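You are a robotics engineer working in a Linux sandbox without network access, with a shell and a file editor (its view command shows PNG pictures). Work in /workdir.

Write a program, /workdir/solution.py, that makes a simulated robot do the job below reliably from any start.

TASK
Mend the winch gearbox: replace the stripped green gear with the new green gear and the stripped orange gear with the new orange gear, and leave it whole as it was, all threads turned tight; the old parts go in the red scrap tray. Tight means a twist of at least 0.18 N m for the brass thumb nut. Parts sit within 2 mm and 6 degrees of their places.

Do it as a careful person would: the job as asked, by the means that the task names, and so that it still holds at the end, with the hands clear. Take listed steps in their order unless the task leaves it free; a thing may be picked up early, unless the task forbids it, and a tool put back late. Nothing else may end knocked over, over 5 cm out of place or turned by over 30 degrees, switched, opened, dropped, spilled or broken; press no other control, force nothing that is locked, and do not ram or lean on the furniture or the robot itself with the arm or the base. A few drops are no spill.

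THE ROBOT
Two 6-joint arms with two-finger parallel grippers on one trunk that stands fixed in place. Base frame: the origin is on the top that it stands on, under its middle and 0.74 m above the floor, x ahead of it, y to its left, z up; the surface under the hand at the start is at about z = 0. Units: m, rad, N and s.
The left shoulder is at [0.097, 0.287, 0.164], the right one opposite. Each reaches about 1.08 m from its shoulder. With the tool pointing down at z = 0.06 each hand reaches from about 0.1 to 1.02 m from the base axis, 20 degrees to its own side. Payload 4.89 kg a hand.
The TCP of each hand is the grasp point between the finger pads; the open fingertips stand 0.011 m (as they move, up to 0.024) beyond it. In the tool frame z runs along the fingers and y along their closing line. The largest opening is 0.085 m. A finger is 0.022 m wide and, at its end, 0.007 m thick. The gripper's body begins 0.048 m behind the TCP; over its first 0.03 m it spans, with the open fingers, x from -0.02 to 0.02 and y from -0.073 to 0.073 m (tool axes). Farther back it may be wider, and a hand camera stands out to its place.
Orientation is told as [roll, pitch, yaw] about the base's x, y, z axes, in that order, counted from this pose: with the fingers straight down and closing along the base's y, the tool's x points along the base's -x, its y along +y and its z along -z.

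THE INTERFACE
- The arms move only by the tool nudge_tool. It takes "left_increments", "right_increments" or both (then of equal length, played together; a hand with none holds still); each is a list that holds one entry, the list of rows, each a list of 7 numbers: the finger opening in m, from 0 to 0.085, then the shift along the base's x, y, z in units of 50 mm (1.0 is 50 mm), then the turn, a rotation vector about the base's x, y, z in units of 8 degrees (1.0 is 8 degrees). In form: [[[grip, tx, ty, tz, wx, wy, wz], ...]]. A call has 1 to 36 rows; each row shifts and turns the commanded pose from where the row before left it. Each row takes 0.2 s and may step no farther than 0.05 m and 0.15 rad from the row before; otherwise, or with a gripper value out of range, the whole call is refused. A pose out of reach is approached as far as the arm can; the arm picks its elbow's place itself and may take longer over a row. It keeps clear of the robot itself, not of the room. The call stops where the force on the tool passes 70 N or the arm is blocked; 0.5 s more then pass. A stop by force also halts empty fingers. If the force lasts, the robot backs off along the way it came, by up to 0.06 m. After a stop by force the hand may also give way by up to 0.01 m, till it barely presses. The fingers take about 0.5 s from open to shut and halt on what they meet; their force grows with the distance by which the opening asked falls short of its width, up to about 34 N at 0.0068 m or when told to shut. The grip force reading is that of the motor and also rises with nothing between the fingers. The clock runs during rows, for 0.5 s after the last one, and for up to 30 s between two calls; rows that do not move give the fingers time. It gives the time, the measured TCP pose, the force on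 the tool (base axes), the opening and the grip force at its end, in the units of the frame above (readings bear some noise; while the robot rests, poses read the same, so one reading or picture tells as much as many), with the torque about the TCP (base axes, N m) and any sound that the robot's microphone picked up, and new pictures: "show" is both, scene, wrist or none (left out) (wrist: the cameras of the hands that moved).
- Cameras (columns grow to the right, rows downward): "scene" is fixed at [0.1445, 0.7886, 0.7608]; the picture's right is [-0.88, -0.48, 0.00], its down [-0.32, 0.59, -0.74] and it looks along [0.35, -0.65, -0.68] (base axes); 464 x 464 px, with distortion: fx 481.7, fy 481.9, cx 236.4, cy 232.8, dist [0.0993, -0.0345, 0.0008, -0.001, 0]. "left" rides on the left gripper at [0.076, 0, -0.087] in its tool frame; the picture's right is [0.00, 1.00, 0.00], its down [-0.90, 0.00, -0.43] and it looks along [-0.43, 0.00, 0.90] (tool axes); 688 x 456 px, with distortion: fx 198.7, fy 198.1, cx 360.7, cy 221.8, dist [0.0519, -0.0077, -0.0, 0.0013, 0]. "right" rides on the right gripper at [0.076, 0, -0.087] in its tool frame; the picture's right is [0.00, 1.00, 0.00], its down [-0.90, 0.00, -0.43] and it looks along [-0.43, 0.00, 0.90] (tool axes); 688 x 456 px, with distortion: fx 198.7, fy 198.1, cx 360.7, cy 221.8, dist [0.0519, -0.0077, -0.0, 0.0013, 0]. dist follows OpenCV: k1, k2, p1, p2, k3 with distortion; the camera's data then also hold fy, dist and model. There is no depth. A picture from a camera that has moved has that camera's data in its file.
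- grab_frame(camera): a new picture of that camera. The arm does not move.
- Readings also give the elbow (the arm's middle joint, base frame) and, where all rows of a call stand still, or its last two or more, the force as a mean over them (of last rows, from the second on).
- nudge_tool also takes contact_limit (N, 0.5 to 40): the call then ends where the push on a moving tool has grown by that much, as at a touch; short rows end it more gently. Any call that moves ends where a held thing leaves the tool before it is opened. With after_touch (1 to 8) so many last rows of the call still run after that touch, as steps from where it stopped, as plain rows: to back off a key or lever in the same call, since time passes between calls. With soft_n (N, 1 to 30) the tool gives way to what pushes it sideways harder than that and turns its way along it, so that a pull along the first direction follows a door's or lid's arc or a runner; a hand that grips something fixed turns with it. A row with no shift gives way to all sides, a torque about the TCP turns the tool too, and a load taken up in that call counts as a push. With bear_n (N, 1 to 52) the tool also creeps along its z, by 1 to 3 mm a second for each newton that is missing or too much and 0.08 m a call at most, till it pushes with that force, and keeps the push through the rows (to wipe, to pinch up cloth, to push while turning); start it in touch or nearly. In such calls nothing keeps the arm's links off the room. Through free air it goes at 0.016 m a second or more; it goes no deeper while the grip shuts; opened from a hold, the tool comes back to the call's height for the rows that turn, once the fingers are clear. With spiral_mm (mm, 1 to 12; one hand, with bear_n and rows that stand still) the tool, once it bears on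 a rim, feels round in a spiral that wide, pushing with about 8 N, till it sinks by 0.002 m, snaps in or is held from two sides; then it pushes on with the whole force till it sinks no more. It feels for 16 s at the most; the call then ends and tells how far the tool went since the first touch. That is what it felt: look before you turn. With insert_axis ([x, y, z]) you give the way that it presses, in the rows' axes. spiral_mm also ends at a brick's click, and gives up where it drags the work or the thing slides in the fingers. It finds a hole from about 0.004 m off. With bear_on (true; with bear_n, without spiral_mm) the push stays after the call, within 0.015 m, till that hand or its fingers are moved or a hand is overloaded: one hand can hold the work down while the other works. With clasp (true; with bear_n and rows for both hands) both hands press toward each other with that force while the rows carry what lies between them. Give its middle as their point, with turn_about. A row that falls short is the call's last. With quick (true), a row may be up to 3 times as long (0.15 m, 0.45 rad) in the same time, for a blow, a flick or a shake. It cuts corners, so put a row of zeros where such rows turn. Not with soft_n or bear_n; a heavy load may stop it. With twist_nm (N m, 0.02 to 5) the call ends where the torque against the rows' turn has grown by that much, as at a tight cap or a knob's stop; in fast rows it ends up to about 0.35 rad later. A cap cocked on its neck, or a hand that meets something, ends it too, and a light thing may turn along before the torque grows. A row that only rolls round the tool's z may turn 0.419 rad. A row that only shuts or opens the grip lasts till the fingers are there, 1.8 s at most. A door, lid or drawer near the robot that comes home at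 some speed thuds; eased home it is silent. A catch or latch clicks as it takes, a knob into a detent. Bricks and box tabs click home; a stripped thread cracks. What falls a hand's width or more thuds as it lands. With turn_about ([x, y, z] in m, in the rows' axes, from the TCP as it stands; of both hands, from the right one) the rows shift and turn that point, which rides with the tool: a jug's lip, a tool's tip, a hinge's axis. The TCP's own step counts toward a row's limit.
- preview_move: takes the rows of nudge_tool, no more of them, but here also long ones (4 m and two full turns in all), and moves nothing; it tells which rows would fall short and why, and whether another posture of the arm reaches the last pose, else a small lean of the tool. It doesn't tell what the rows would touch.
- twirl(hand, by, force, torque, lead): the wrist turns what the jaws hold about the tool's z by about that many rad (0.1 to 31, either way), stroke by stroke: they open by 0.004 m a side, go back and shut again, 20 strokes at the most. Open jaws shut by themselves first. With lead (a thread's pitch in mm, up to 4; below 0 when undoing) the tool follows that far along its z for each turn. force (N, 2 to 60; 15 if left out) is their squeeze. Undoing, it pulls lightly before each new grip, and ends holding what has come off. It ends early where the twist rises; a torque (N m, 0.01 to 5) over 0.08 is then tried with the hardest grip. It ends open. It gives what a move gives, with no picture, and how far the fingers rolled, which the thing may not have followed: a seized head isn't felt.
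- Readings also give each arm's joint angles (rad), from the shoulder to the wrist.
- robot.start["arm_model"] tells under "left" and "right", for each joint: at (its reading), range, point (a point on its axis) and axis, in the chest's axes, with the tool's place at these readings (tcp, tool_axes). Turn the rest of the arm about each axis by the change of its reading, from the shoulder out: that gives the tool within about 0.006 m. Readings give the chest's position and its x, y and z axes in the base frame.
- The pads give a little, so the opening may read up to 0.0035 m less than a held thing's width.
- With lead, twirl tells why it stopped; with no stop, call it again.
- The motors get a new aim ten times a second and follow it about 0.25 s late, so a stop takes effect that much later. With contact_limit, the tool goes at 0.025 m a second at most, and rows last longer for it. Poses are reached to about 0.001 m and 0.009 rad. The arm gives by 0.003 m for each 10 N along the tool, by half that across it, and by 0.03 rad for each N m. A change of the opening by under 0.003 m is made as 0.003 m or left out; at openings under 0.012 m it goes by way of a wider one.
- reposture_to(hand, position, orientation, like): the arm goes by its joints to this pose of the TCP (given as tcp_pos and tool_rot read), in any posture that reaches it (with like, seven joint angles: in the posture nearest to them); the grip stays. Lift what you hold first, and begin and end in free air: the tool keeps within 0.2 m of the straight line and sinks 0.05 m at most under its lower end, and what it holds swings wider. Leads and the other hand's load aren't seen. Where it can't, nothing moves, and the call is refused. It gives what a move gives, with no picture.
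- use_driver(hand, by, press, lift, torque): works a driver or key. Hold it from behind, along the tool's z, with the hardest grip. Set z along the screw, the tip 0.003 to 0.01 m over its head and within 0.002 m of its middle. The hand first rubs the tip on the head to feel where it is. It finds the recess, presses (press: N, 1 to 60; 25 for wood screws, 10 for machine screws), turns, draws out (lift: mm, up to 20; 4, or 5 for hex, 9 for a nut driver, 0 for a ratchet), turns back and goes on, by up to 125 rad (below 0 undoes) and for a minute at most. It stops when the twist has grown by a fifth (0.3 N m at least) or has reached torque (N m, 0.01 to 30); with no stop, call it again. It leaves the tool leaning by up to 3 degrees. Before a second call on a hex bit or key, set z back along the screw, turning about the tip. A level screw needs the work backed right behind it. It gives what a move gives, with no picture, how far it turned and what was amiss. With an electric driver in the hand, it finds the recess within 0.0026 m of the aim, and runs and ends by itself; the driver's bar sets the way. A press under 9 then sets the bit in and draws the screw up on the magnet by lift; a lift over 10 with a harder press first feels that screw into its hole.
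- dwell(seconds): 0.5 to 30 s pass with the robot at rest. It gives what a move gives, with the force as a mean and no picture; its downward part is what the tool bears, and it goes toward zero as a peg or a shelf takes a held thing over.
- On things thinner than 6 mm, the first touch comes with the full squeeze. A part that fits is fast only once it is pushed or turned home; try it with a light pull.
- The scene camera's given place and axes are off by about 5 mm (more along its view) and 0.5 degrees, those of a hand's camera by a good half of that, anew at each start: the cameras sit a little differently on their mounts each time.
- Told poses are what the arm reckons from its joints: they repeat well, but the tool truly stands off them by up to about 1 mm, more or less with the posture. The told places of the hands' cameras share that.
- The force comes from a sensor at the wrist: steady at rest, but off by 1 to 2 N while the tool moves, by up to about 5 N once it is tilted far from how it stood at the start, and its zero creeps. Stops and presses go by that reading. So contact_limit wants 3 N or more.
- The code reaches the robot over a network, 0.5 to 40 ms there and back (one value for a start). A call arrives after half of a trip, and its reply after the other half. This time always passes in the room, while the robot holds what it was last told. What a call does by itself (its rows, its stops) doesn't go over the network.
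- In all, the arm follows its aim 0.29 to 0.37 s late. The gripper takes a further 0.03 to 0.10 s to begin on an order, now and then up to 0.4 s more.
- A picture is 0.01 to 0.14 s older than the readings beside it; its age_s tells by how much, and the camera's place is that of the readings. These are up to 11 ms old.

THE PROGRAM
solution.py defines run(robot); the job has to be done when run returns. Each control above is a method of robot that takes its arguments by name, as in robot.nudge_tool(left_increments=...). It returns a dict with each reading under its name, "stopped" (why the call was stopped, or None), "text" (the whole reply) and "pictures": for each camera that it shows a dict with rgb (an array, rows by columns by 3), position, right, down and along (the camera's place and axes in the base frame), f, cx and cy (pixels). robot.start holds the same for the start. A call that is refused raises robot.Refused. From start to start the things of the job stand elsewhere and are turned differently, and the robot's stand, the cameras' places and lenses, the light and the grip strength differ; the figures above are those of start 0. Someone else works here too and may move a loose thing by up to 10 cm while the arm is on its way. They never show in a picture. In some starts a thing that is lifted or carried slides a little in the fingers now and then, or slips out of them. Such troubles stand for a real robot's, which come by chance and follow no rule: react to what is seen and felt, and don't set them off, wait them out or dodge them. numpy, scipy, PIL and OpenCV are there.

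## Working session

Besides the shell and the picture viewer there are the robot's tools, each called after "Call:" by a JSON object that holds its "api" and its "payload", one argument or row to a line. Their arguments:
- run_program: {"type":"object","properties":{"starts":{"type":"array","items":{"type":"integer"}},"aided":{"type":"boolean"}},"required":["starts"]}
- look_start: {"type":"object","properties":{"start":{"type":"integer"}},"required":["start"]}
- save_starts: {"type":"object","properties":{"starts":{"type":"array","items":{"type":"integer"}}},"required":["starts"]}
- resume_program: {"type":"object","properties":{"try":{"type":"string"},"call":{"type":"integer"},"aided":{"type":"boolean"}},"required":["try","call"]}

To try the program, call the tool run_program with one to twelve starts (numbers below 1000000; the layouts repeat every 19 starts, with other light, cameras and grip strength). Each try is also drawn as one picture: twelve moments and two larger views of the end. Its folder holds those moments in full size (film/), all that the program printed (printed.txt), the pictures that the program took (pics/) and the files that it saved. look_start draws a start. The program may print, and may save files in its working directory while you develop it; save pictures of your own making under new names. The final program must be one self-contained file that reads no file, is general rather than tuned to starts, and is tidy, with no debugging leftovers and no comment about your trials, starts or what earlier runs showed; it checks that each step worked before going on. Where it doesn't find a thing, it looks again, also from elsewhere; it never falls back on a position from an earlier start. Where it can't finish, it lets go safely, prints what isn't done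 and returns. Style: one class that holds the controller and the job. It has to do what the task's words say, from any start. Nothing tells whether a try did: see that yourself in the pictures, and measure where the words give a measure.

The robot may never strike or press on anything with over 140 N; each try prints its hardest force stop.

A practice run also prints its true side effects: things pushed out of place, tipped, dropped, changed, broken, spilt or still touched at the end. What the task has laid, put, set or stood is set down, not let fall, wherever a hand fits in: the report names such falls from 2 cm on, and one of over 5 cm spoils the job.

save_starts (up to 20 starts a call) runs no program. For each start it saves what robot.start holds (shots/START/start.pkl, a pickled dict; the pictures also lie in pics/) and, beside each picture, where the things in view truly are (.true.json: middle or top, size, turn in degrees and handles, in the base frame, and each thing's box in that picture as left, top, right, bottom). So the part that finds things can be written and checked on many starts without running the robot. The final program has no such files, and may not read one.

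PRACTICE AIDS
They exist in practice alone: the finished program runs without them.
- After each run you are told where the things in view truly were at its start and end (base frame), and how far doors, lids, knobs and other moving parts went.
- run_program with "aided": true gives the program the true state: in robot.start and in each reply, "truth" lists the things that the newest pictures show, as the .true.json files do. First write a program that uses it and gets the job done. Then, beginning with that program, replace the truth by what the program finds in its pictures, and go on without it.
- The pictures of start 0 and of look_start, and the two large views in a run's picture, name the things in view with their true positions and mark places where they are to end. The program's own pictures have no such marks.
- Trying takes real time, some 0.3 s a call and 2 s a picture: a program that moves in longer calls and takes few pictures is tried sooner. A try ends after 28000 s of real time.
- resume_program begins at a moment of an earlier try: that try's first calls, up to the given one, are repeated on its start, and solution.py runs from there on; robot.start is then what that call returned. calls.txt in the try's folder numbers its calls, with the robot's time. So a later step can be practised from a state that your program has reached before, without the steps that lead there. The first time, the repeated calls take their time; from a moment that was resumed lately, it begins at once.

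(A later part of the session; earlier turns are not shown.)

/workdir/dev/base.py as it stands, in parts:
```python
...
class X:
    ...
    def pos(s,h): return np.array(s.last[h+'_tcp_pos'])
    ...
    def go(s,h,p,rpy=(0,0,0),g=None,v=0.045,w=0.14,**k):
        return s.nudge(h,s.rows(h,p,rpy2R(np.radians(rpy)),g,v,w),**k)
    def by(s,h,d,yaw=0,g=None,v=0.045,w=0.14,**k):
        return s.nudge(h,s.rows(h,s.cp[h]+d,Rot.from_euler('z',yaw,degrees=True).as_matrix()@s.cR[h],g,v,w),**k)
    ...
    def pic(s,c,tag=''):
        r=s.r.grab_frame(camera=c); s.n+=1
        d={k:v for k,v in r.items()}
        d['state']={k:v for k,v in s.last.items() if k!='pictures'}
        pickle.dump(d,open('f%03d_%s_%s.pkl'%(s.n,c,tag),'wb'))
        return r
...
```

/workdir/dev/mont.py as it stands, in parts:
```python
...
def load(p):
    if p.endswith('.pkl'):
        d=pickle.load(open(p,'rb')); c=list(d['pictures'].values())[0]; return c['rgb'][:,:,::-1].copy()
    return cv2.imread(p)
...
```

```bash
cd /workdir; ls; ls dev runs shots; cat dev/base.py; cat dev/geo.py; cat dev/mont.py
```

```text
dev
pics
runs
shots
solution.py
start0
dev:
base.py
geo.py
mont.py

runs:
002_start0
003_start0
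004_start0
005_start0
006_start0
007_start0
008_start0
009_start0
010_start0

shots:
0
1
10
11
12
13
14
15
16
17
18
2
3
4
5
6
7
8
9
import numpy as np, cv2, pickle, time
from scipy.spatial.transform import Rotation as Rot
R0=np.diag([-1.,1,-1])
def rpy2R(r): return Rot.from_euler('xyz',r).as_matrix()@R0
class X:
    def __init__(s,robot):
        s.r=robot; s.last=robot.start; s.grip={'left':0.085,'right':0.085}; s.n=0; s.cp={}; s.cR={}
        if 'left_tcp_pos' not in s.last: s.last=robot.dwell(seconds=0.5)
        for h in s.grip:
            s.grip[h]=min(0.085,max(0,s.last[h+'_opening'])); s.sync(h)
            if s.last[h+'_grasp_force']>5: s.grip[h]=0.0
    def sync(s,h): s.cp[h]=s.pos(h); s.cR[h]=s.rot(h)
    def pos(s,h): return np.array(s.last[h+'_tcp_pos'])
    def rot(s,h): return rpy2R(s.last[h+'_tool_rot'])
    def rows(s,h,p,R,g=None,v=0.045,w=0.14):
        g=s.grip[h] if g is None else g
        d=np.array(p)-s.cp[h]; rv=Rot.from_matrix(R@s.cR[h].T).as_rotvec()
        n=int(max(1,np.ceil(np.linalg.norm(d)/v),np.ceil(np.linalg.norm(rv)/w)))
        return [[g,*(d/n/0.05),*(np.degrees(rv/n)/8)] for _ in range(n)]
    def nudge(s,h,rows,**k):
        s.grip[h]=rows[-1][0]
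        for i in range(0,len(rows),36):
            rr=np.array(rows[i:i+36],float)
            s.last=s.r.nudge_tool(**{h+'_increments':[rr.tolist()]},**k)
            s.rep(h); s.extra()
            d=rr[:,1:4].sum(0)*0.05
            if s.last['stopped'] or 'bear_n' in k:
                if np.linalg.norm(d)>1e-6 and 'bear_n' not in k and 'twist_nm' not in k:
                    u=d/np.linalg.norm(d); s.cp[h]=s.cp[h]+u*(u@(s.pos(h)-s.cp[h]))
                else: s.sync(h)
                if s.last['stopped']: break
            else:
                s.cp[h]=s.cp[h]+d
                for r in rr: s.cR[h]=Rot.from_rotvec(np.radians(r[4:]*8)).as_matrix()@s.cR[h]
        return s.last
    def rep(s,h):
        l=s.last
        print(' t=%.1f'%l['clock'],h[0],l[h+'_tcp_pos'],l[h+'_tool_rot'],'F',l[h+'_contact_force'],'M',l[h+'_moment'],'op',l[h+'_opening'],l[h+'_grasp_force'],'STOP:'+str(l['stopped'])[:110] if l['stopped'] else '')
    def go(s,h,p,rpy=(0,0,0),g=None,v=0.045,w=0.14,**k):
        return s.nudge(h,s.rows(h,p,rpy2R(np.radians(rpy)),g,v,w),**k)
    def by(s,h,d,yaw=0,g=None,v=0.045,w=0.14,**k):
        return s.nudge(h,s.rows(h,s.cp[h]+d,Rot.from_euler('z',yaw,degrees=True).as_matrix()@s.cR[h],g,v,w),**k)
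    def setgrip(s,h,g): return s.nudge(h,[[g,0,0,0,0,0,0]])
    def pic(s,c,tag=''):
        r=s.r.grab_frame(camera=c); s.n+=1
        d={k:v for k,v in r.items()}
        d['state']={k:v for k,v in s.last.items() if k!='pictures'}
        pickle.dump(d,open('f%03d_%s_%s.pkl'%(s.n,c,tag),'wb'))
        return r
    def call(s,name,h,**k):
        s.last=getattr(s.r,name)(**k); s.rep(h); s.extra(); return s.last
    def extra(s):
        for k,v in s.last.items():
            if not (k.startswith('left_') or k.startswith('right_') or k.startswith('chest') or k.startswith('stopped') or k in('text','clock','pictures','truth','stopped') or 'joints allow' in k): print('     >>',k,':',v)
    def tr(s,r,*names):
        for t in r.get('truth',[]):
            if any(n in t['name'] for n in names): print('     T',t['name'],t.get('centre'),t.get('yaw'),t.get('tilt'),t.get('foot_top_z'))
    def strokes(s,h,n,deg,gc=0.02,go=0.031,lead=0.001,**k):
        m=int(np.ceil(abs(deg)/23.9)); rows=[]; wait=k.pop('wait',0)
        for i in range(n):
            rows+=[[gc,0,0,0,0,0,0]]+[[gc,0,0,lead*deg/360/m/0.05,0,0,deg/m/8]]*m+[[gc,0,0,0,0,0,0]]*wait+[[go,0,0,0,0,0,0]]+[[go,0,0,0,0,0,-deg/m/8]]*m
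        return s.nudge(h,rows,**k)
import numpy as np, cv2, pickle, glob
from scipy.spatial.transform import Rotation as Rot
from scipy.optimize import least_squares
R0=np.diag([-1.,1,-1])
def rpy2R(r): return Rot.from_euler('xyz',r).as_matrix()@R0
class Cam:
    def __init__(s,d,state=None,hand=None,corr=None):
        s.rgb=d['rgb']; s.p=np.array(d['position'],float); s.R=np.array([d['right'],d['down'],d['along']],float).T
        u,_,vt=np.linalg.svd(s.R); s.R=u@vt
        s.K=np.array([[d['f'],0,d['cx']],[0,d.get('fy',d['f']),d['cy']],[0,0,1.]]); s.dist=np.array(d['dist'],float)
        s.p0=s.p.copy(); s.R0=s.R.copy()
        if state is not None:
            s.tp=np.array(state[hand+'_tcp_pos']); s.tR=rpy2R(state[hand+'_tool_rot'])
        if corr is not None: s.fix(corr)
    def fix(s,c):
        s.p=s.p0+s.R0@c[:3]; s.R=s.R0@Rot.from_rotvec(c[3:6]).as_matrix(); return s
    def proj(s,P):
        P=np.asarray(P,float); q=(P-s.p)@s.R
        x=q[...,0]/q[...,2]; y=q[...,1]/q[...,2]; r2=x*x+y*y; k1,k2,p1,p2,k3=s.dist
        f=1+k1*r2+k2*r2*r2+k3*r2**3
        return np.stack([s.K[0,0]*(x*f+2*p1*x*y+p2*(r2+2*x*x))+s.K[0,2], s.K[1,1]*(y*f+p1*(r2+2*y*y)+2*p2*x*y)+s.K[1,2]],-1)
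    def ray(s,uv):
        n=cv2.undistortPointsIter(np.array(uv,float).reshape(-1,1,2),s.K,s.dist,None,None,(3,50,1e-9)).reshape(-1,2)
        return np.c_[n,np.ones(len(n))]@s.R.T
    def at(s,uv,z):
        r=s.ray(uv); return s.p+r*((z-s.p[2])/r[:,2])[:,None]
    def top(s,c,z,half,res=0.0002):
        hx,hy=(half,half) if np.isscalar(half) else half
        xs=c[0]+np.arange(-hx,hx+1e-9,res); ys=c[1]+np.arange(-hy,hy+1e-9,res)
        X,Y=np.meshgrid(xs,ys,indexing='ij'); uv=s.proj(np.stack([X,Y,np.full_like(X,z)],-1)).astype('f4')
        return cv2.remap(s.rgb,uv[...,0],uv[...,1],cv2.INTER_CUBIC)
def loadf(p,corr=None):
    d=pickle.load(open(p,'rb')); h,c=list(d['pictures'].items())[0]
    return Cam(c,d['state'] if h!='scene' else None,h,corr)
def grid(im,half,res,step=0.01):
    hx,hy=(half,half) if np.isscalar(half) else half
    im=im.copy()
    for k in range(-30,31):
        a=int(round((hx+k*step)/res)); b=int(round((hy+k*step)/res))
        if 0<=a<im.shape[0]: im[a,::4]=(255,0,255) if k==0 else (0,255,255)
        if 0<=b<im.shape[1]: im[::4,b]=(255,0,255) if k==0 else (0,255,255)
    return im
def save(im,p='/tmp/m.png'): cv2.imwrite(p,im[:,:,::-1])
import sys,cv2,numpy as np,pickle,glob
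def load(p):
    if p.endswith('.pkl'):
        d=pickle.load(open(p,'rb')); c=list(d['pictures'].values())[0]; return c['rgb'][:,:,::-1].copy()
    return cv2.imread(p)
def mont(paths,cols=2,crop=None,z=1.0,out='/tmp/m.png'):
    ims=[]
    for p in paths:
        i=load(p)
        if crop: i=i[crop[1]:crop[3],crop[0]:crop[2]]
        i=cv2.resize(i,None,fx=z,fy=z,interpolation=cv2.INTER_CUBIC if z>1 else cv2.INTER_AREA)
        cv2.putText(i,p.split('/')[-1][:22],(4,14),0,0.5,(0,255,255),1)
        ims.append(i)
    h=max(i.shape[0] for i in ims); w=max(i.shape[1] for i in ims)
    ims=[cv2.copyMakeBorder(i,0,h-i.shape[0],0,w-i.shape[1],0) for i in ims]
    while len(ims)%cols: ims.append(ims[0]*0)
    cv2.imwrite(out,np.vstack([np.hstack(ims[k:k+cols]) for k in range(0,len(ims),cols)]))
if __name__=='__main__':
    import argparse
    a=argparse.ArgumentParser(); a.add_argument('p',nargs='+'); a.add_argument('-c',type=int,default=2); a.add_argument('-z',type=float,default=1); a.add_argument('-r',default=None); a.add_argument('-o',default='/tmp/m.png')
    a=a.parse_args(); mont(a.p,a.c,list(map(int,a.r.split(','))) if a.r else None,a.z,a.o)
```

```bash
cd /workdir; cat solution.py | sed -n 1,400p | tail -60; ls shots/0 shots/0/pics; cat shots/0/pics/*scene*.true.json | head -c 5000
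```

```text
            s.last=s.r.nudge_tool(**{h+'_increments':[rr.tolist()]},**k)
            s.rep(h); s.extra()
            d=rr[:,1:4].sum(0)*0.05
            if s.last['stopped'] or 'bear_n' in k:
                if np.linalg.norm(d)>1e-6 and 'bear_n' not in k and 'twist_nm' not in k:
                    u=d/np.linalg.norm(d); s.cp[h]=s.cp[h]+u*(u@(s.pos(h)-s.cp[h]))
                else: s.sync(h)
                if s.last['stopped']: break
            else:
                s.cp[h]=s.cp[h]+d
                for r in rr: s.cR[h]=Rot.from_rotvec(np.radians(r[4:]*8)).as_matrix()@s.cR[h]
        return s.last
    def rep(s,h):
        l=s.last
        print(' t=%.1f'%l['clock'],h[0],l[h+'_tcp_pos'],l[h+'_tool_rot'],'F',l[h+'_contact_force'],'M',l[h+'_moment'],'op',l[h+'_opening'],l[h+'_grasp_force'],'STOP:'+str(l['stopped'])[:110] if l['stopped'] else '')
    def go(s,h,p,rpy=(0,0,0),g=None,v=0.045,w=0.14,**k):
        return s.nudge(h,s.rows(h,p,rpy2R(np.radians(rpy)),g,v,w),**k)
    def by(s,h,d,yaw=0,g=None,v=0.045,w=0.14,**k):
        return s.nudge(h,s.rows(h,s.cp[h]+d,Rot.from_euler('z',yaw,degrees=True).as_matrix()@s.cR[h],g,v,w),**k)
    def setgrip(s,h,g): return s.nudge(h,[[g,0,0,0,0,0,0]])
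    def pic(s,c,tag=''):
        r=s.r.grab_frame(camera=c); s.n+=1
        d={k:v for k,v in r.items()}
        d['state']={k:v for k,v in s.last.items() if k!='pictures'}
        pickle.dump(d,open('f%03d_%s_%s.pkl'%(s.n,c,tag),'wb'))
        return r
    def call(s,name,h,**k):
        s.last=getattr(s.r,name)(**k); s.rep(h); s.extra(); return s.last
    def extra(s):
        for k,v in s.last.items():
            if not (k.startswith('left_') or k.startswith('right_') or k.startswith('chest') or k.startswith('stopped') or k in('text','clock','pictures','truth','stopped') or 'joints allow' in k): print('     >>',k,':',v)
    def tr(s,r,*names):
        for t in r.get('truth',[]):
            if any(n in t['name'] for n in names): print('     T',t['name'],t.get('centre'),t.get('yaw'),t.get('tilt'),t.get('foot_top_z'))
    def strokes(s,h,n,deg,gc=0.02,go=0.031,lead=0.001,**k):
        m=int(np.ceil(abs(deg)/23.9)); rows=[]; wait=k.pop('wait',0)
        for i in range(n):
            rows+=[[gc,0,0,0,0,0,0]]+[[gc,0,0,lead*deg/360/m/0.05,0,0,deg/m/8]]*m+[[gc,0,0,0,0,0,0]]*wait+[[go,0,0,0,0,0,0]]+[[go,0,0,0,0,0,-deg/m/8]]*m
        return s.nudge(h,rows,**k)
def run(robot):
    x=X(robot)
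    for h in ('left','right'): x.by(h,[0,0,0.42-x.pos(h)[2]])
    for h,o,sg in (('right','left',1),('left','right',-1)):
        x.go(o,[0.47,sg*0.62,0.42],(0,0,sg*40))
        x.go(o,[0.19,sg*0.88,0.42],(0,0,sg*90))
        x.go(h,[0.47,-sg*0.62,0.42],(0,0,0))
        x.go(h,[0.30,-sg*0.1,0.42],(0,0,0))
        x.go(h,[0.28,0.0,0.2],(0,0,0))
        for yaw in (0,90,-90):
            print(h,yaw)
            for X_ in np.arange(0.30,0.07,-0.03):
                line=''
                for Y_ in np.arange(0.42,-0.46,-0.04):
                    d=(np.array([X_,Y_,0.2])-x.cp[h])/0.05
                    r=robot.preview_move(**{h+'_increments':[[[0.04,0,0,0,0,0,yaw/8],[0.04,*d.tolist(),0,0,0],[0.04,0,0,(0.035-0.2)/0.05,0,0,0]]]})
                    t=r['text']
                    line+= ('.' if 'fall short' not in t or 'no row' in t else ('b' if "robot's body" in t else 'o' if 'other' in t else 'x'))
                    if X_>0.29 and abs(Y_-0.02)<0.01: print(r['text'],list(r.keys()))
                print('%.2f'%X_,line)
        x.go(h,[0.30,-sg*0.1,0.42],(0,0,0))
shots/0:
pics
start.pkl

shots/0/pics:
000_left.json
000_left.png
000_left.true.json
000_right.json
000_right.png
000_right.true.json
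000_scene.json
000_scene.png
000_scene.true.json
{"time_s": 0.0, "things": [{"name": "bearing bar", "centre": [0.33, 0.084, 0.076], "size": [0.207, 0.03, 0.02], "yaw": -90.0, "tilt": 0, "foot_top_z": [0.066, 0.086], "box": [297, 221, 347, 285]}, {"name": "green gear", "centre": [0.217, 0.138, 0.017], "size": [0.051, 0.051, 0.034], "yaw": -49.0, "tilt": 0, "foot_top_z": [0.0, 0.034], "box": [349, 295, 377, 319]}, {"name": "orange gear", "centre": [0.426, 0.102, 0.013], "size": [0.051, 0.051, 0.025], "yaw": 177.0, "tilt": 0, "foot_top_z": [0.0, 0.025], "box": [265, 251, 288, 270]}, {"name": "blue gear", "centre": [0.33, 0.035, 0.057], "size": [0.051, 0.051, 0.016], "yaw": -90.0, "tilt": 0, "foot_top_z": [0.049, 0.065], "box": [319, 231, 343, 250]}, {"name": "brass thumb nut", "centre": [0.33, 0.174, 0.078], "size": [0.025, 0.025, 0.015], "yaw": -90.0, "tilt": 0, "foot_top_z": [0.071, 0.086], "box": [300, 266, 314, 279]}, {"name": "brass thumb nut", "centre": [0.33, -0.005, 0.078], "size": [0.025, 0.025, 0.015], "yaw": -90.0, "tilt": 0, "foot_top_z": [0.071, 0.086], "box": [333, 214, 346, 226]}, {"name": "stripped green gear", "centre": [0.332, 0.108, 0.048], "size": [0.051, 0.046, 0.034], "yaw": -90.0, "tilt": 0, "foot_top_z": [0.031, 0.065], "box": [305, 261, 328, 277]}, {"name": "stripped orange gear", "centre": [0.332, 0.072, 0.053], "size": [0.051, 0.046, 0.025], "yaw": -90.0, "tilt": 0, "foot_top_z": [0.04, 0.065], "box": [312, 247, 335, 264]}, {"name": "red scrap tray inside", "top": [0.31, -0.2, 0.004], "size": [0.156, 0.106], "yaw": -90.0}, {"name": "gearbox leaflet", "centre": [0.611, 0.098, 0.133], "size": [0.42, 0.193, 0.265], "yaw": -94.0, "tilt": 0, "foot_top_z": [0.0, 0.265], "box": [102, 116, 285, 309]}]}
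```

View /workdir/start0/pics/000_scene.png

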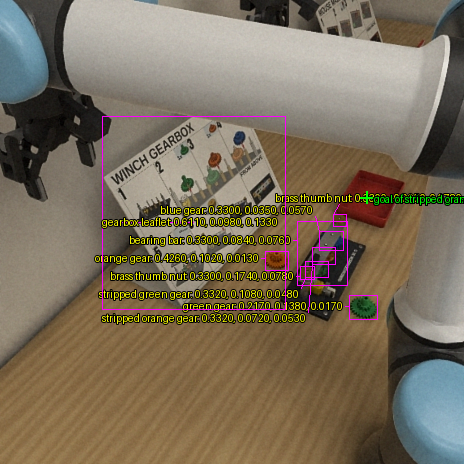

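```bash
cd /workdir; for d in runs/00[2-9]*; do echo $d; ls $d | grep pkl | tr '\n' ' '; echo; done; python - <<'E'
import json,glob
for s in range(19):
    T={}
    for f in glob.glob(f'shots/{s}/pics/*.true.json'):
        for t in json.load(open(f))['things']:
            T.setdefault(t['name'],set()).add((tuple(t.get('centre',t.get('top'))),t['yaw']))
    g=lambda n: [ (c[0],c[1]) for c,y in T.get(n,[])]
    print(s,'bar',g('bearing bar'),'G',g('green gear'),'O',g('orange gear'),'tray',g('red scrap tray inside'),'leaf',[(c[0],c[1],y) for c,y in T.get('gearbox leaflet',[])])
E
```

```text
runs/002_start0
f001_right_top.pkl f002_right_a.pkl f003_right_b.pkl f004_right_c.pkl f005_right_d.pkl f006_right_e.pkl f007_right_f.pkl f008_right_g.pkl f009_scene_.pkl 
runs/003_start0
f001_right_pre.pkl f002_right_tw.pkl f003_right_tw.pkl f004_right_tw.pkl f005_right_tw.pkl f006_right_tw.pkl f007_right_tw.pkl 
runs/004_start0
f001_right_tw.pkl f002_right_tw.pkl f003_right_up.pkl f004_right_up.pkl 
runs/005_start0
f001_right_pre.pkl f002_right_pre.pkl f003_right_s.pkl f004_right_s.pkl f005_right_s.pkl f006_right_s.pkl f007_right_s.pkl f008_right_s.pkl f009_right_s.pkl f010_right_s.pkl f011_right_up.pkl f012_right_pre.pkl f013_right_pre.pkl f014_right_s.pkl f015_right_s.pkl f016_right_s.pkl f017_right_s.pkl f018_right_s.pkl f019_right_s.pkl f020_right_s.pkl f021_right_s.pkl f022_right_up.pkl f023_right_bar.pkl f024_right_bar.pkl f025_right_bar.pkl f026_right_bar.pkl f027_right_bar.pkl 
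runs/006_start0
f001_right_s.pkl f002_right_s.pkl f003_right_s.pkl f004_right_s.pkl f005_right_up.pkl f006_right_s.pkl f007_right_s.pkl f008_right_s.pkl f009_right_s.pkl f010_right_up.pkl f011_right_bar.pkl f012_right_bar.pkl f013_right_bar.pkl f014_right_bar.pkl f015_right_bar.pkl f016_right_bar.pkl f017_right_bardown.pkl f018_right_open.pkl f019_right_open.pkl f020_right_open.pkl f021_right_open.pkl f022_right_open.pkl 
runs/007_start0
f001_right_blue_on.pkl f002_right_blue_up.pkl f003_right_blue_parked.pkl f004_right_orange_on.pkl f005_right_orange_up.pkl f006_right_orange_parked.pkl f007_right_green_on.pkl f008_right_green_up.pkl f009_right_green_parked.pkl f010_right_bare.pkl f011_right_bare.pkl f012_right_bare.pkl f013_right_bare.pkl f014_right_green_over.pkl f015_right_green_grip.pkl f016_right_green_hover.pkl f017_right_green_touch.pkl f018_right_green_in.pkl f019_right_green_done.pkl f020_right_orange_over.pkl f021_right_orange_grip.pkl f022_right_orange_hover.pkl f023_right_orange_touch.pkl f024_right_orange_in.pkl f025_right_orange_done.pkl f026_right_blue_over.pkl f027_right_blue_grip.pkl f028_right_blue_hover.pkl f029_right_blue_touch.pkl f030_right_blue_in.pkl f031_right_blue_done.pkl 
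runs/008_start0
f001_right_a.pkl f002_right_b.pkl f003_right_c.pkl f004_right_d.pkl f005_right_e.pkl f006_right_f.pkl 
runs/009_start0
f001_right_bar.pkl f002_right_bar.pkl f003_right_barhover.pkl f004_right_bartouch.pkl f005_right_bartouch.pkl f006_right_bardone.pkl f007_right_nut.pkl f008_right_nuthover.pkl f009_right_nuttouch.pkl f010_right_nutturn.pkl f011_right_s.pkl f012_right_s.pkl f013_right_s.pkl f014_right_s.pkl f015_right_t.pkl f016_right_nut.pkl f017_right_nuthover.pkl f018_right_nuttouch.pkl f019_right_nutturn.pkl f020_right_s.pkl f021_right_s.pkl f022_right_s.pkl f023_right_s.pkl f024_right_t.pkl 
0 bar [(0.33, 0.084)] G [(0.217, 0.138)] O [(0.426, 0.102)] tray [(0.31, -0.2)] leaf [(0.611, 0.098, -94.0)]
1 bar [(0.33, 0.034)] G [(0.46, 0.278)] O [(0.298, 0.226)] tray [(0.31, -0.25)] leaf [(0.575, -0.082, -105.0)]
2 bar [(0.28, -0.065)] G [(0.114, 0.109)] O [(0.309, 0.168)] tray [(0.26, -0.35)] leaf [(0.542, -0.154, -99.0)]
3 bar [(0.28, -0.066)] G [(0.125, 0.026)] O [(0.145, 0.278)] tray [(0.26, -0.35)] leaf [(0.456, -0.085, -91.0)]
4 bar [(0.28, 0.034)] G [] O [(0.369, 0.349)] tray [(0.26, -0.25)] leaf [(0.479, 0.025, -78.0)]
5 bar [(0.33, -0.016)] G [(0.443, 0.024)] O [(0.374, 0.192)] tray [(0.31, -0.3)] leaf [(0.603, 0.027, -87.0)]
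6 bar [(0.33, 0.034)] G [(0.223, 0.291)] O [(0.367, 0.198)] tray [(0.31, -0.25)] leaf [(0.586, -0.004, -86.0)]
7 bar [(0.28, 0.034)] G [(0.294, 0.224)] O [(0.486, 0.289)] tray [(0.26, -0.25)] leaf [(0.51, -0.038, -86.0)]
8 bar [(0.33, 0.084)] G [(0.431, 0.147)] O [(0.157, 0.048)] tray [(0.31, -0.2)] leaf [(0.596, 0.187, -93.0)]
9 bar [(0.28, -0.066)] G [(0.365, -0.115)] O [(0.332, 0.192)] tray [(0.26, -0.35)] leaf [(0.556, -0.01, -88.0)]
10 bar [(0.28, -0.115)] G [(0.135, -0.065)] O [(0.377, -0.145)] tray [] leaf [(0.561, -0.133, -91.0)]
11 bar [(0.33, -0.016)] G [] O [(0.383, 0.286)] tray [] leaf [(0.575, 0.085, -85.0)]
12 bar [(0.33, -0.066)] G [(0.395, 0.108)] O [(0.197, 0.096)] tray [(0.31, -0.35)] leaf [(0.579, 0.043, -91.0)]
13 bar [(0.28, 0.034)] G [(0.381, 0.21)] O [(0.14, 0.27)] tray [(0.26, -0.25)] leaf [(0.55, -0.03, -92.0)]
14 bar [(0.28, -0.065)] G [(0.342, 0.121)] O [(0.384, 0.007)] tray [(0.26, -0.35)] leaf [(0.555, -0.062, -93.0)]
15 bar [(0.28, -0.016)] G [(0.141, 0.131)] O [(0.384, -0.047)] tray [(0.26, -0.3)] leaf [(0.557, 0.066, -90.0)]
16 bar [(0.33, -0.016)] G [(0.307, 0.2)] O [] tray [(0.31, -0.3)] leaf [(0.559, -0.039, -86.0)]
17 bar [(0.28, -0.016)] G [(0.142, -0.008)] O [(0.123, 0.204)] tray [(0.26, -0.3)] leaf [(0.549, -0.068, -88.0)]
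18 bar [(0.33, 0.084)] G [(0.205, 0.039)] O [(0.4, 0.167)] tray [(0.31, -0.2)] leaf [(0.58, -0.006, -79.0)]
```

```bash
cd /workdir; python - <<'E'
import pickle,numpy as np
for s in (0,10):
    d=pickle.load(open(f'shots/{s}/start.pkl','rb'))
    print([k for k in d.keys()])
    for h in ('left','right'):
        print(h,d[h+'_tcp_pos'],d[h+'_joint angles'])
        m=d['arm_model'][h]
        for k,v in m.items():
            if k=='joints':
                for j in v: print('   ',j)
            else: print('  ',k,v)
E
cat runs/010_start0/printed.txt | tail -80
```

```text
['stopped', 'text', 'clock', 'left_tcp_pos', 'left_tool_rot', 'left_contact_force', 'left_moment', 'left_opening', 'left_grasp_force', 'left_joint angles', 'left_elbow', 'right_tcp_pos', 'right_tool_rot', 'right_contact_force', 'right_moment', 'right_opening', 'right_grasp_force', 'right_joint angles', 'right_elbow', 'chest position', 'chest axes', 'pictures', 'arm_model']
left [0.6101, 0.4343, 0.3764] [-0.272, 0.101, 0.0, 1.388, 1.489, 1.571, -0.272]
   at [-0.27245, 0.1014, 0.0, 1.38823, 1.48911, 1.57027, -0.27279]
   range [[-2.96706, 2.96706], [-1.65806, 1.95477], [0.0, 0.0], [0.03491, 2.86234], [-1.15192, 4.76475], [-2.96706, 2.96706], [-3.05433, 3.05433]]
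   point [[0.06, 0.42, 0.0], [0.0971, 0.2871, 0.0], [0.0971, 0.2871, 0.0], [0.1033, 0.4248, 0.4229], [0.4796, 0.5299, 0.4546], [0.5138, 0.4076, 0.4546], [0.61, 0.4344, 0.3546]]
   axis [[0.0, 0.0, -1.0], [-0.269, 0.9631, 0.0], [0.0, 0.0, 0.0], [-0.269, 0.9631, 0.0], [0.269, -0.9631, 0.0], [0.9631, 0.269, -0.0006], [0.0004, 0.0007, 1.0]]
   slides [False, False, False, False, False, False, False]
   tcp [0.61, 0.4343, 0.2125]
   tool_axes [[-1.0, 0.0005, 0.0004], [0.0005, 1.0, -0.0007], [-0.0004, -0.0007, -1.0]]
right [0.5552, -0.0768, 0.3681] [0.382, 0.23, 0.0, 1.258, 1.487, 1.571, 0.38]
   at [0.38153, 0.23003, 0.0, 1.25768, 1.48702, 1.57062, 0.38048]
   range [[-2.96706, 2.96706], [-1.65806, 1.95477], [0.0, 0.0], [0.03491, 2.86234], [-1.15192, 4.76475], [-2.96706, 2.96706], [-3.05433, 3.05433]]
   point [[0.06, -0.42, 0.0], [0.0086, -0.2919, 0.0], [0.0086, -0.2919, 0.0], [0.1473, -0.3774, 0.4138], [0.5099, -0.2319, 0.4464], [0.4626, -0.1141, 0.4464], [0.5553, -0.0768, 0.3463]]
   axis [[0.0, 0.0, 1.0], [-0.3724, 0.9281, 0.0], [0.0, 0.0, 0.0], [-0.3724, 0.9281, 0.0], [0.3724, -0.9281, 0.0], [-0.9281, -0.3724, 0.0007], [-0.0007, 0.0, -1.0]]
   slides [False, False, False, False, False, False, False]
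   tcp [0.5552, -0.0768, 0.2043]
   tool_axes [[-1.0, -0.0011, 0.0007], [-0.0011, 1.0, 0.0], [-0.0007, 0.0, -1.0]]
['stopped', 'text', 'clock', 'left_tcp_pos', 'left_tool_rot', 'left_contact_force', 'left_moment', 'left_opening', 'left_grasp_force', 'left_joint angles', 'left_elbow', 'right_tcp_pos', 'right_tool_rot', 'right_contact_force', 'right_moment', 'right_opening', 'right_grasp_force', 'right_joint angles', 'right_elbow', 'chest position', 'chest axes', 'pictures', 'arm_model']
left [0.5603, -0.0223, 0.3374] [0.522, 0.394, 0.0, 1.119, 1.511, 1.569, 0.52]
   at [0.5215, 0.39375, 0.0, 1.11858, 1.51198, 1.5694, 0.52098]
   range [[-2.96706, 2.96706], [-1.65806, 1.95477], [0.0, 0.0], [0.03491, 2.86234], [-1.15192, 4.76475], [-2.96706, 2.96706], [-3.05433, 3.05433]]
   point [[0.06, 0.42, 0.0], [-0.0087, 0.3003, 0.0], [-0.0087, 0.3003, 0.0], [0.1979, 0.3327, 0.3925], [0.5372, 0.1378, 0.4155], [0.4739, 0.0277, 0.4155], [0.5606, -0.0223, 0.3154]]
   axis [[0.0, 0.0, -1.0], [0.4981, 0.8671, 0.0], [0.0, 0.0, 0.0], [0.4981, 0.8671, 0.0], [-0.4981, -0.8671, 0.0], [0.8671, -0.4981, -0.0002], [0.0009, 0.0011, 1.0]]
   slides [False, False, False, False, False, False, False]
   tcp [0.5604, -0.0224, 0.1734]
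   tool_axes [[-1.0, 0.0005, 0.0009], [0.0005, 1.0, -0.0011], [-0.0009, -0.0011, -1.0]]
right [0.5609, -0.5817, 0.2944] [-0.571, 0.047, 0.0, 1.656, 1.705, 1.571, -0.571]
   at [-0.57055, 0.0473, 0.0, 1.65684, 1.70536, 1.57062, -0.57055]
   range [[-2.96706, 2.96706], [-1.65806, 1.95477], [0.0, 0.0], [0.03491, 2.86234], [-1.15192, 4.76475], [-2.96706, 2.96706], [-3.05433, 3.05433]]
   point [[0.06, -0.42, 0.0], [0.1345, -0.3039, 0.0], [0.1345, -0.3039, 0.0], [0.0807, -0.425, 0.4246], [0.4077, -0.6348, 0.3724], [0.4763, -0.5279, 0.3724], [0.5605, -0.582, 0.2726]]
   axis [[0.0, 0.0, 1.0], [0.5401, 0.8416, 0.0], [0.0, 0.0, 0.0], [0.5401, 0.8416, 0.0], [-0.5401, -0.8416, 0.0], [-0.8416, 0.5401, -0.0013], [0.0012, -0.0005, -1.0]]
   slides [False, False, False, False, False, False, False]
   tcp [0.5607, -0.582, 0.1305]
   tool_axes [[-1.0, -0.0001, -0.0012], [-0.0001, 1.0, -0.0005], [0.0012, -0.0005, -1.0]]
 t=0.9 l [0.61, 0.434, 0.4196] [0.0, -0.002, 0.0] F [0.0, -0.9, -0.4] M [0.12, 0.02, 0.01] op 0.0852 0.0 
 t=1.9 r [0.5547, -0.0768, 0.4197] [0.0, 0.0, 0.002] F [0.7, -0.6, 0.1] M [0.09, 0.1, -0.03] op 0.0852 0.0 
 t=4.0 l [0.4697, 0.6198, 0.4202] [-0.007, -0.004, 0.696] F [0.4, -0.6, 0.0] M [0.09, 0.05, 0.0] op 0.0852 0.1 
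 t=7.3 l [0.1911, 0.8793, 0.4201] [-0.002, 0.0, 1.571] F [-0.6, -0.7, 0.7] M [0.12, -0.08, 0.0] op 0.0852 0.0 
 t=10.6 r [0.469, -0.6206, 0.4199] [0.005, 0.0, 0.002] F [0.3, -0.3, -0.2] M [0.04, 0.05, -0.02] op 0.0852 0.0 
 t=14.0 r [0.2987, -0.1, 0.42] [-0.002, 0.0, 0.002] F [0.0, -0.2, 0.5] M [0.03, -0.01, -0.01] op 0.0852 0.0 
 t=15.9 r [0.2789, -0.0001, 0.1994] [-0.003, 0.002, 0.002] F [0.4, -1.0, -0.1] M [0.16, 0.06, 0.0] op 0.0852 0.1 
right 0
every row is in reach ['stopped', 'text', 'every row is in reach', 'truth', 'pictures']
0.30 ooo..................b
0.27 oooo...............bbb
0.24 oooo.............bbbbb
0.21 ooooo............bbbbb
0.18 ooooo...........bbbbbb
0.15 oooo............bbbbbb
0.12 oooob...........bbbbbb
0.09 oooob.....bb....bbbbbb
right 90
every row is in reach ['stopped', 'text', 'every row is in reach', 'truth', 'pictures']
0.30 ooo..................b
0.27 oooo...............bbb
0.24 oooo.............bbbbb
0.21 oooo.............bbbbb
0.18 oooo............bbbbbb
0.15 oooo............bbbbbb
0.12 oooo............bbbbbb
0.09 oooo......bb....bbbbbb
right -90
every row is in reach ['stopped', 'text', 'every row is in reach', 'truth', 'pictures']
0.30 ooo..................b
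0.27 ooooo..............bbb
0.24 ooooo............bbbbb
0.21 ooooo............bbbbb
0.18 ooooo...........bbbbbb
0.15 ooooo...........bbbbbb
0.12 ooooo...........bbbbbb
0.09 ooooo.....bb....bbbbbb
 t=25.1 r [0.2987, -0.1008, 0.42] [0.004, 0.0, 0.002] F [-0.2, -0.5, -0.7] M [0.06, -0.03, -0.02] op 0.0852 0.0 
 t=28.4 r [0.4693, -0.6204, 0.4198] [0.004, -0.002, -0.701] F [-0.5, 0.0, -0.3] M [-0.02, -0.07, -0.01] op 0.0852 0.0 
 t=31.8 r [0.1901, -0.8802, 0.4197] [-0.002, -0.002, -1.572] F [-0.3, 0.2, 0.4] M [-0.02, -0.04, -0.01] op 0.0852 0.0 
 t=35.7 l [0.4696, 0.6196, 0.4201] [-0.002, 0.004, 0.0] F [-0.4, -0.2, 0.1] M [0.02, -0.05, -0.01] op 0.0852 0.1 
 t=39.0 l [0.2989, 0.0992, 0.42] [0.003, 0.003, 0.0] F [-0.4, -0.3, -0.5] M [0.05, -0.05, 0.02] op 0.0852 0.1 
 t=40.9 l [0.2795, -0.0002, 0.1997] [0.002, 0.005, 0.0] F [-0.1, -0.3, 1.1] M [0.07, -0.03, 0.03] op 0.0852 0.0 
left 0
every row is in reach ['stopped', 'text', 'every row is in reach', 'truth', 'pictures']
0.30 b..................ooo
0.27 bbb...............oooo
0.24 bbbb..............oooo
0.21 bbbbb............ooooo
0.18 bbbbbb...........ooooo
0.15 bbbbbb............oooo
0.12 bbbbbb...........boooo
0.09 bbbbbb....bb.....boooo
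left 90
every row is in reach ['stopped', 'text', 'every row is in reach', 'truth', 'pictures']
0.30 b..................ooo
0.27 bbb..............ooooo
0.24 bbbb.............ooooo
0.21 bbbbb............ooooo
0.18 bbbbbb...........ooooo
0.15 bbbbbb...........ooooo
0.12 bbbbbb...........ooooo
0.09 bbbbbb....bb.....ooooo
left -90
every row is in reach ['stopped', 'text', 'every row is in reach', 'truth', 'pictures']
0.30 b..................ooo
0.27 bbb...............oooo
0.24 bbbb..............oooo
0.21 bbbbb.............oooo
0.18 bbbbbb............oooo
0.15 bbbbbb............oooo
0.12 bbbbbb............oooo
0.09 bbbbbb....bb......oooo
 t=50.1 l [0.2997, 0.0995, 0.4201] [-0.003, 0.004, 0.0] F [0.1, -0.2, -0.6] M [0.02, 0.01, -0.01] op 0.0852 0.1 
```

```bash
cd /workdir; python dev/mont.py shots/10/pics/000_scene.png shots/2/pics/000_scene.png shots/3/pics/000_scene.png shots/13/pics/000_scene.png shots/10/pics/000_right.png shots/10/pics/000_left.png -c 3
```

```text
(no output)
```

View /tmp/m.png

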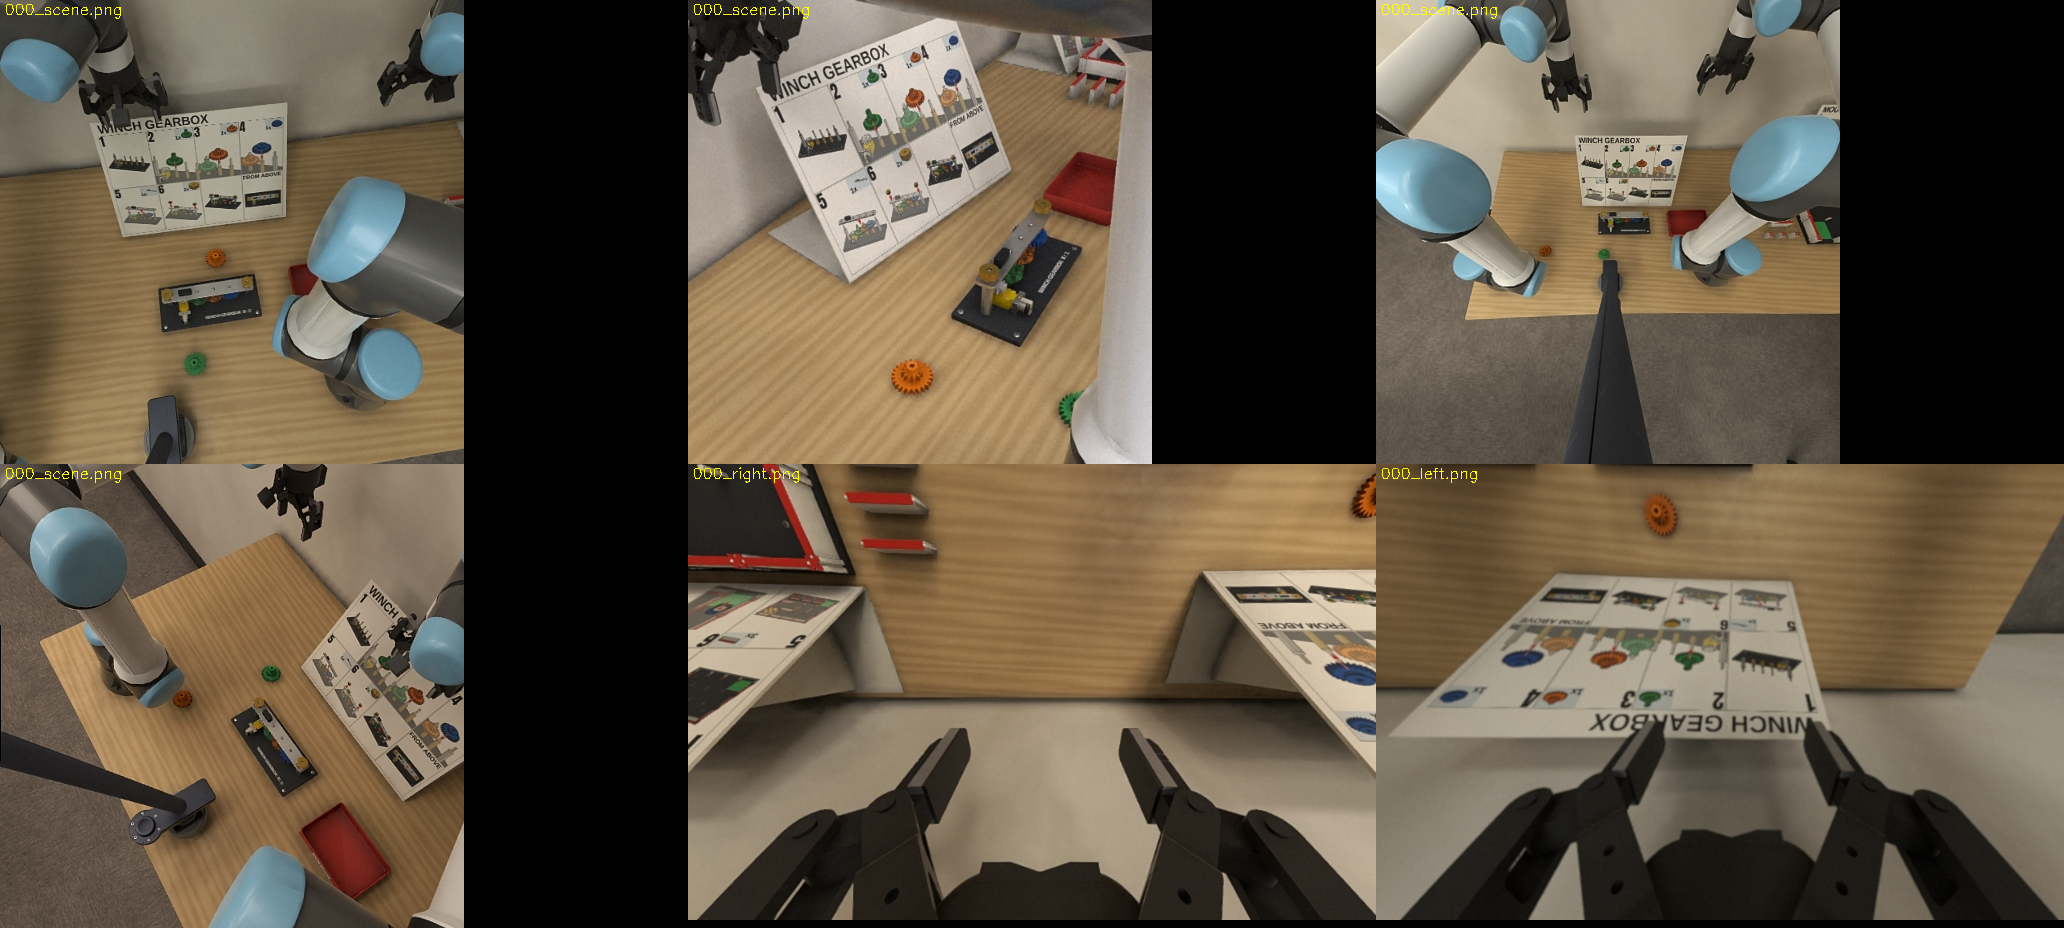

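```bash
cd /workdir; cat dev/base.py > solution.py; cat >> solution.py <<'E'
def polar(sg,ang,r,z): return [0.06+r*np.cos(np.radians(ang)), sg*(0.42+r*np.sin(np.radians(ang))), z]
def run(robot):
    x=X(robot)
    for h in ('left','right'): x.by(h,[0,0,0.45-x.pos(h)[2]])
    for h,o,sg in (('left','right',-1),('right','left',1)):
        for a in (0,30,60,90,120,150):
            x.go(o,polar(sg,a,0.38,0.45),(0,0,sg*a*0.7))
        print(x.last[o+'_joint angles'])
        x.pic(o,'park'); x.pic('scene')
        if h=='right':
            for a in (120,90,60,30,0): x.go(h,polar(-sg,a,0.38,0.45),(0,0,-sg*a*0.7))
        x.go(h,[0.30,-sg*0.1,0.42],(0,0,0))
        x.go(h,[0.28,0.0,0.2],(0,0,0))
        for yaw in (0,90,-90):
            print(h,yaw)
            for X_ in np.arange(0.30,0.07,-0.03):
                line=''
                for Y_ in np.arange(0.10,0.48,0.04)*sg:
                    d=(np.array([X_,Y_,0.2])-x.cp[h])/0.05
                    r=robot.preview_move(**{h+'_increments':[[[0.04,0,0,0,0,0,yaw/8],[0.04,*d.tolist(),0,0,0],[0.04,0,0,(0.035-0.2)/0.05,0,0,0]]]})
                    t=r['text']
                    line+= ('.' if 'fall short' not in t or 'no row' in t else ('b' if "robot's body" in t else 'o' if 'other' in t else 'x'))
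                print('%.2f'%X_,line)
        x.go(h,[0.28,0.0,0.42],(0,0,0))
        x.go(h,polar(-sg,0,0.38,0.45),(0,0,0))
E
```

```text
(no output)
```

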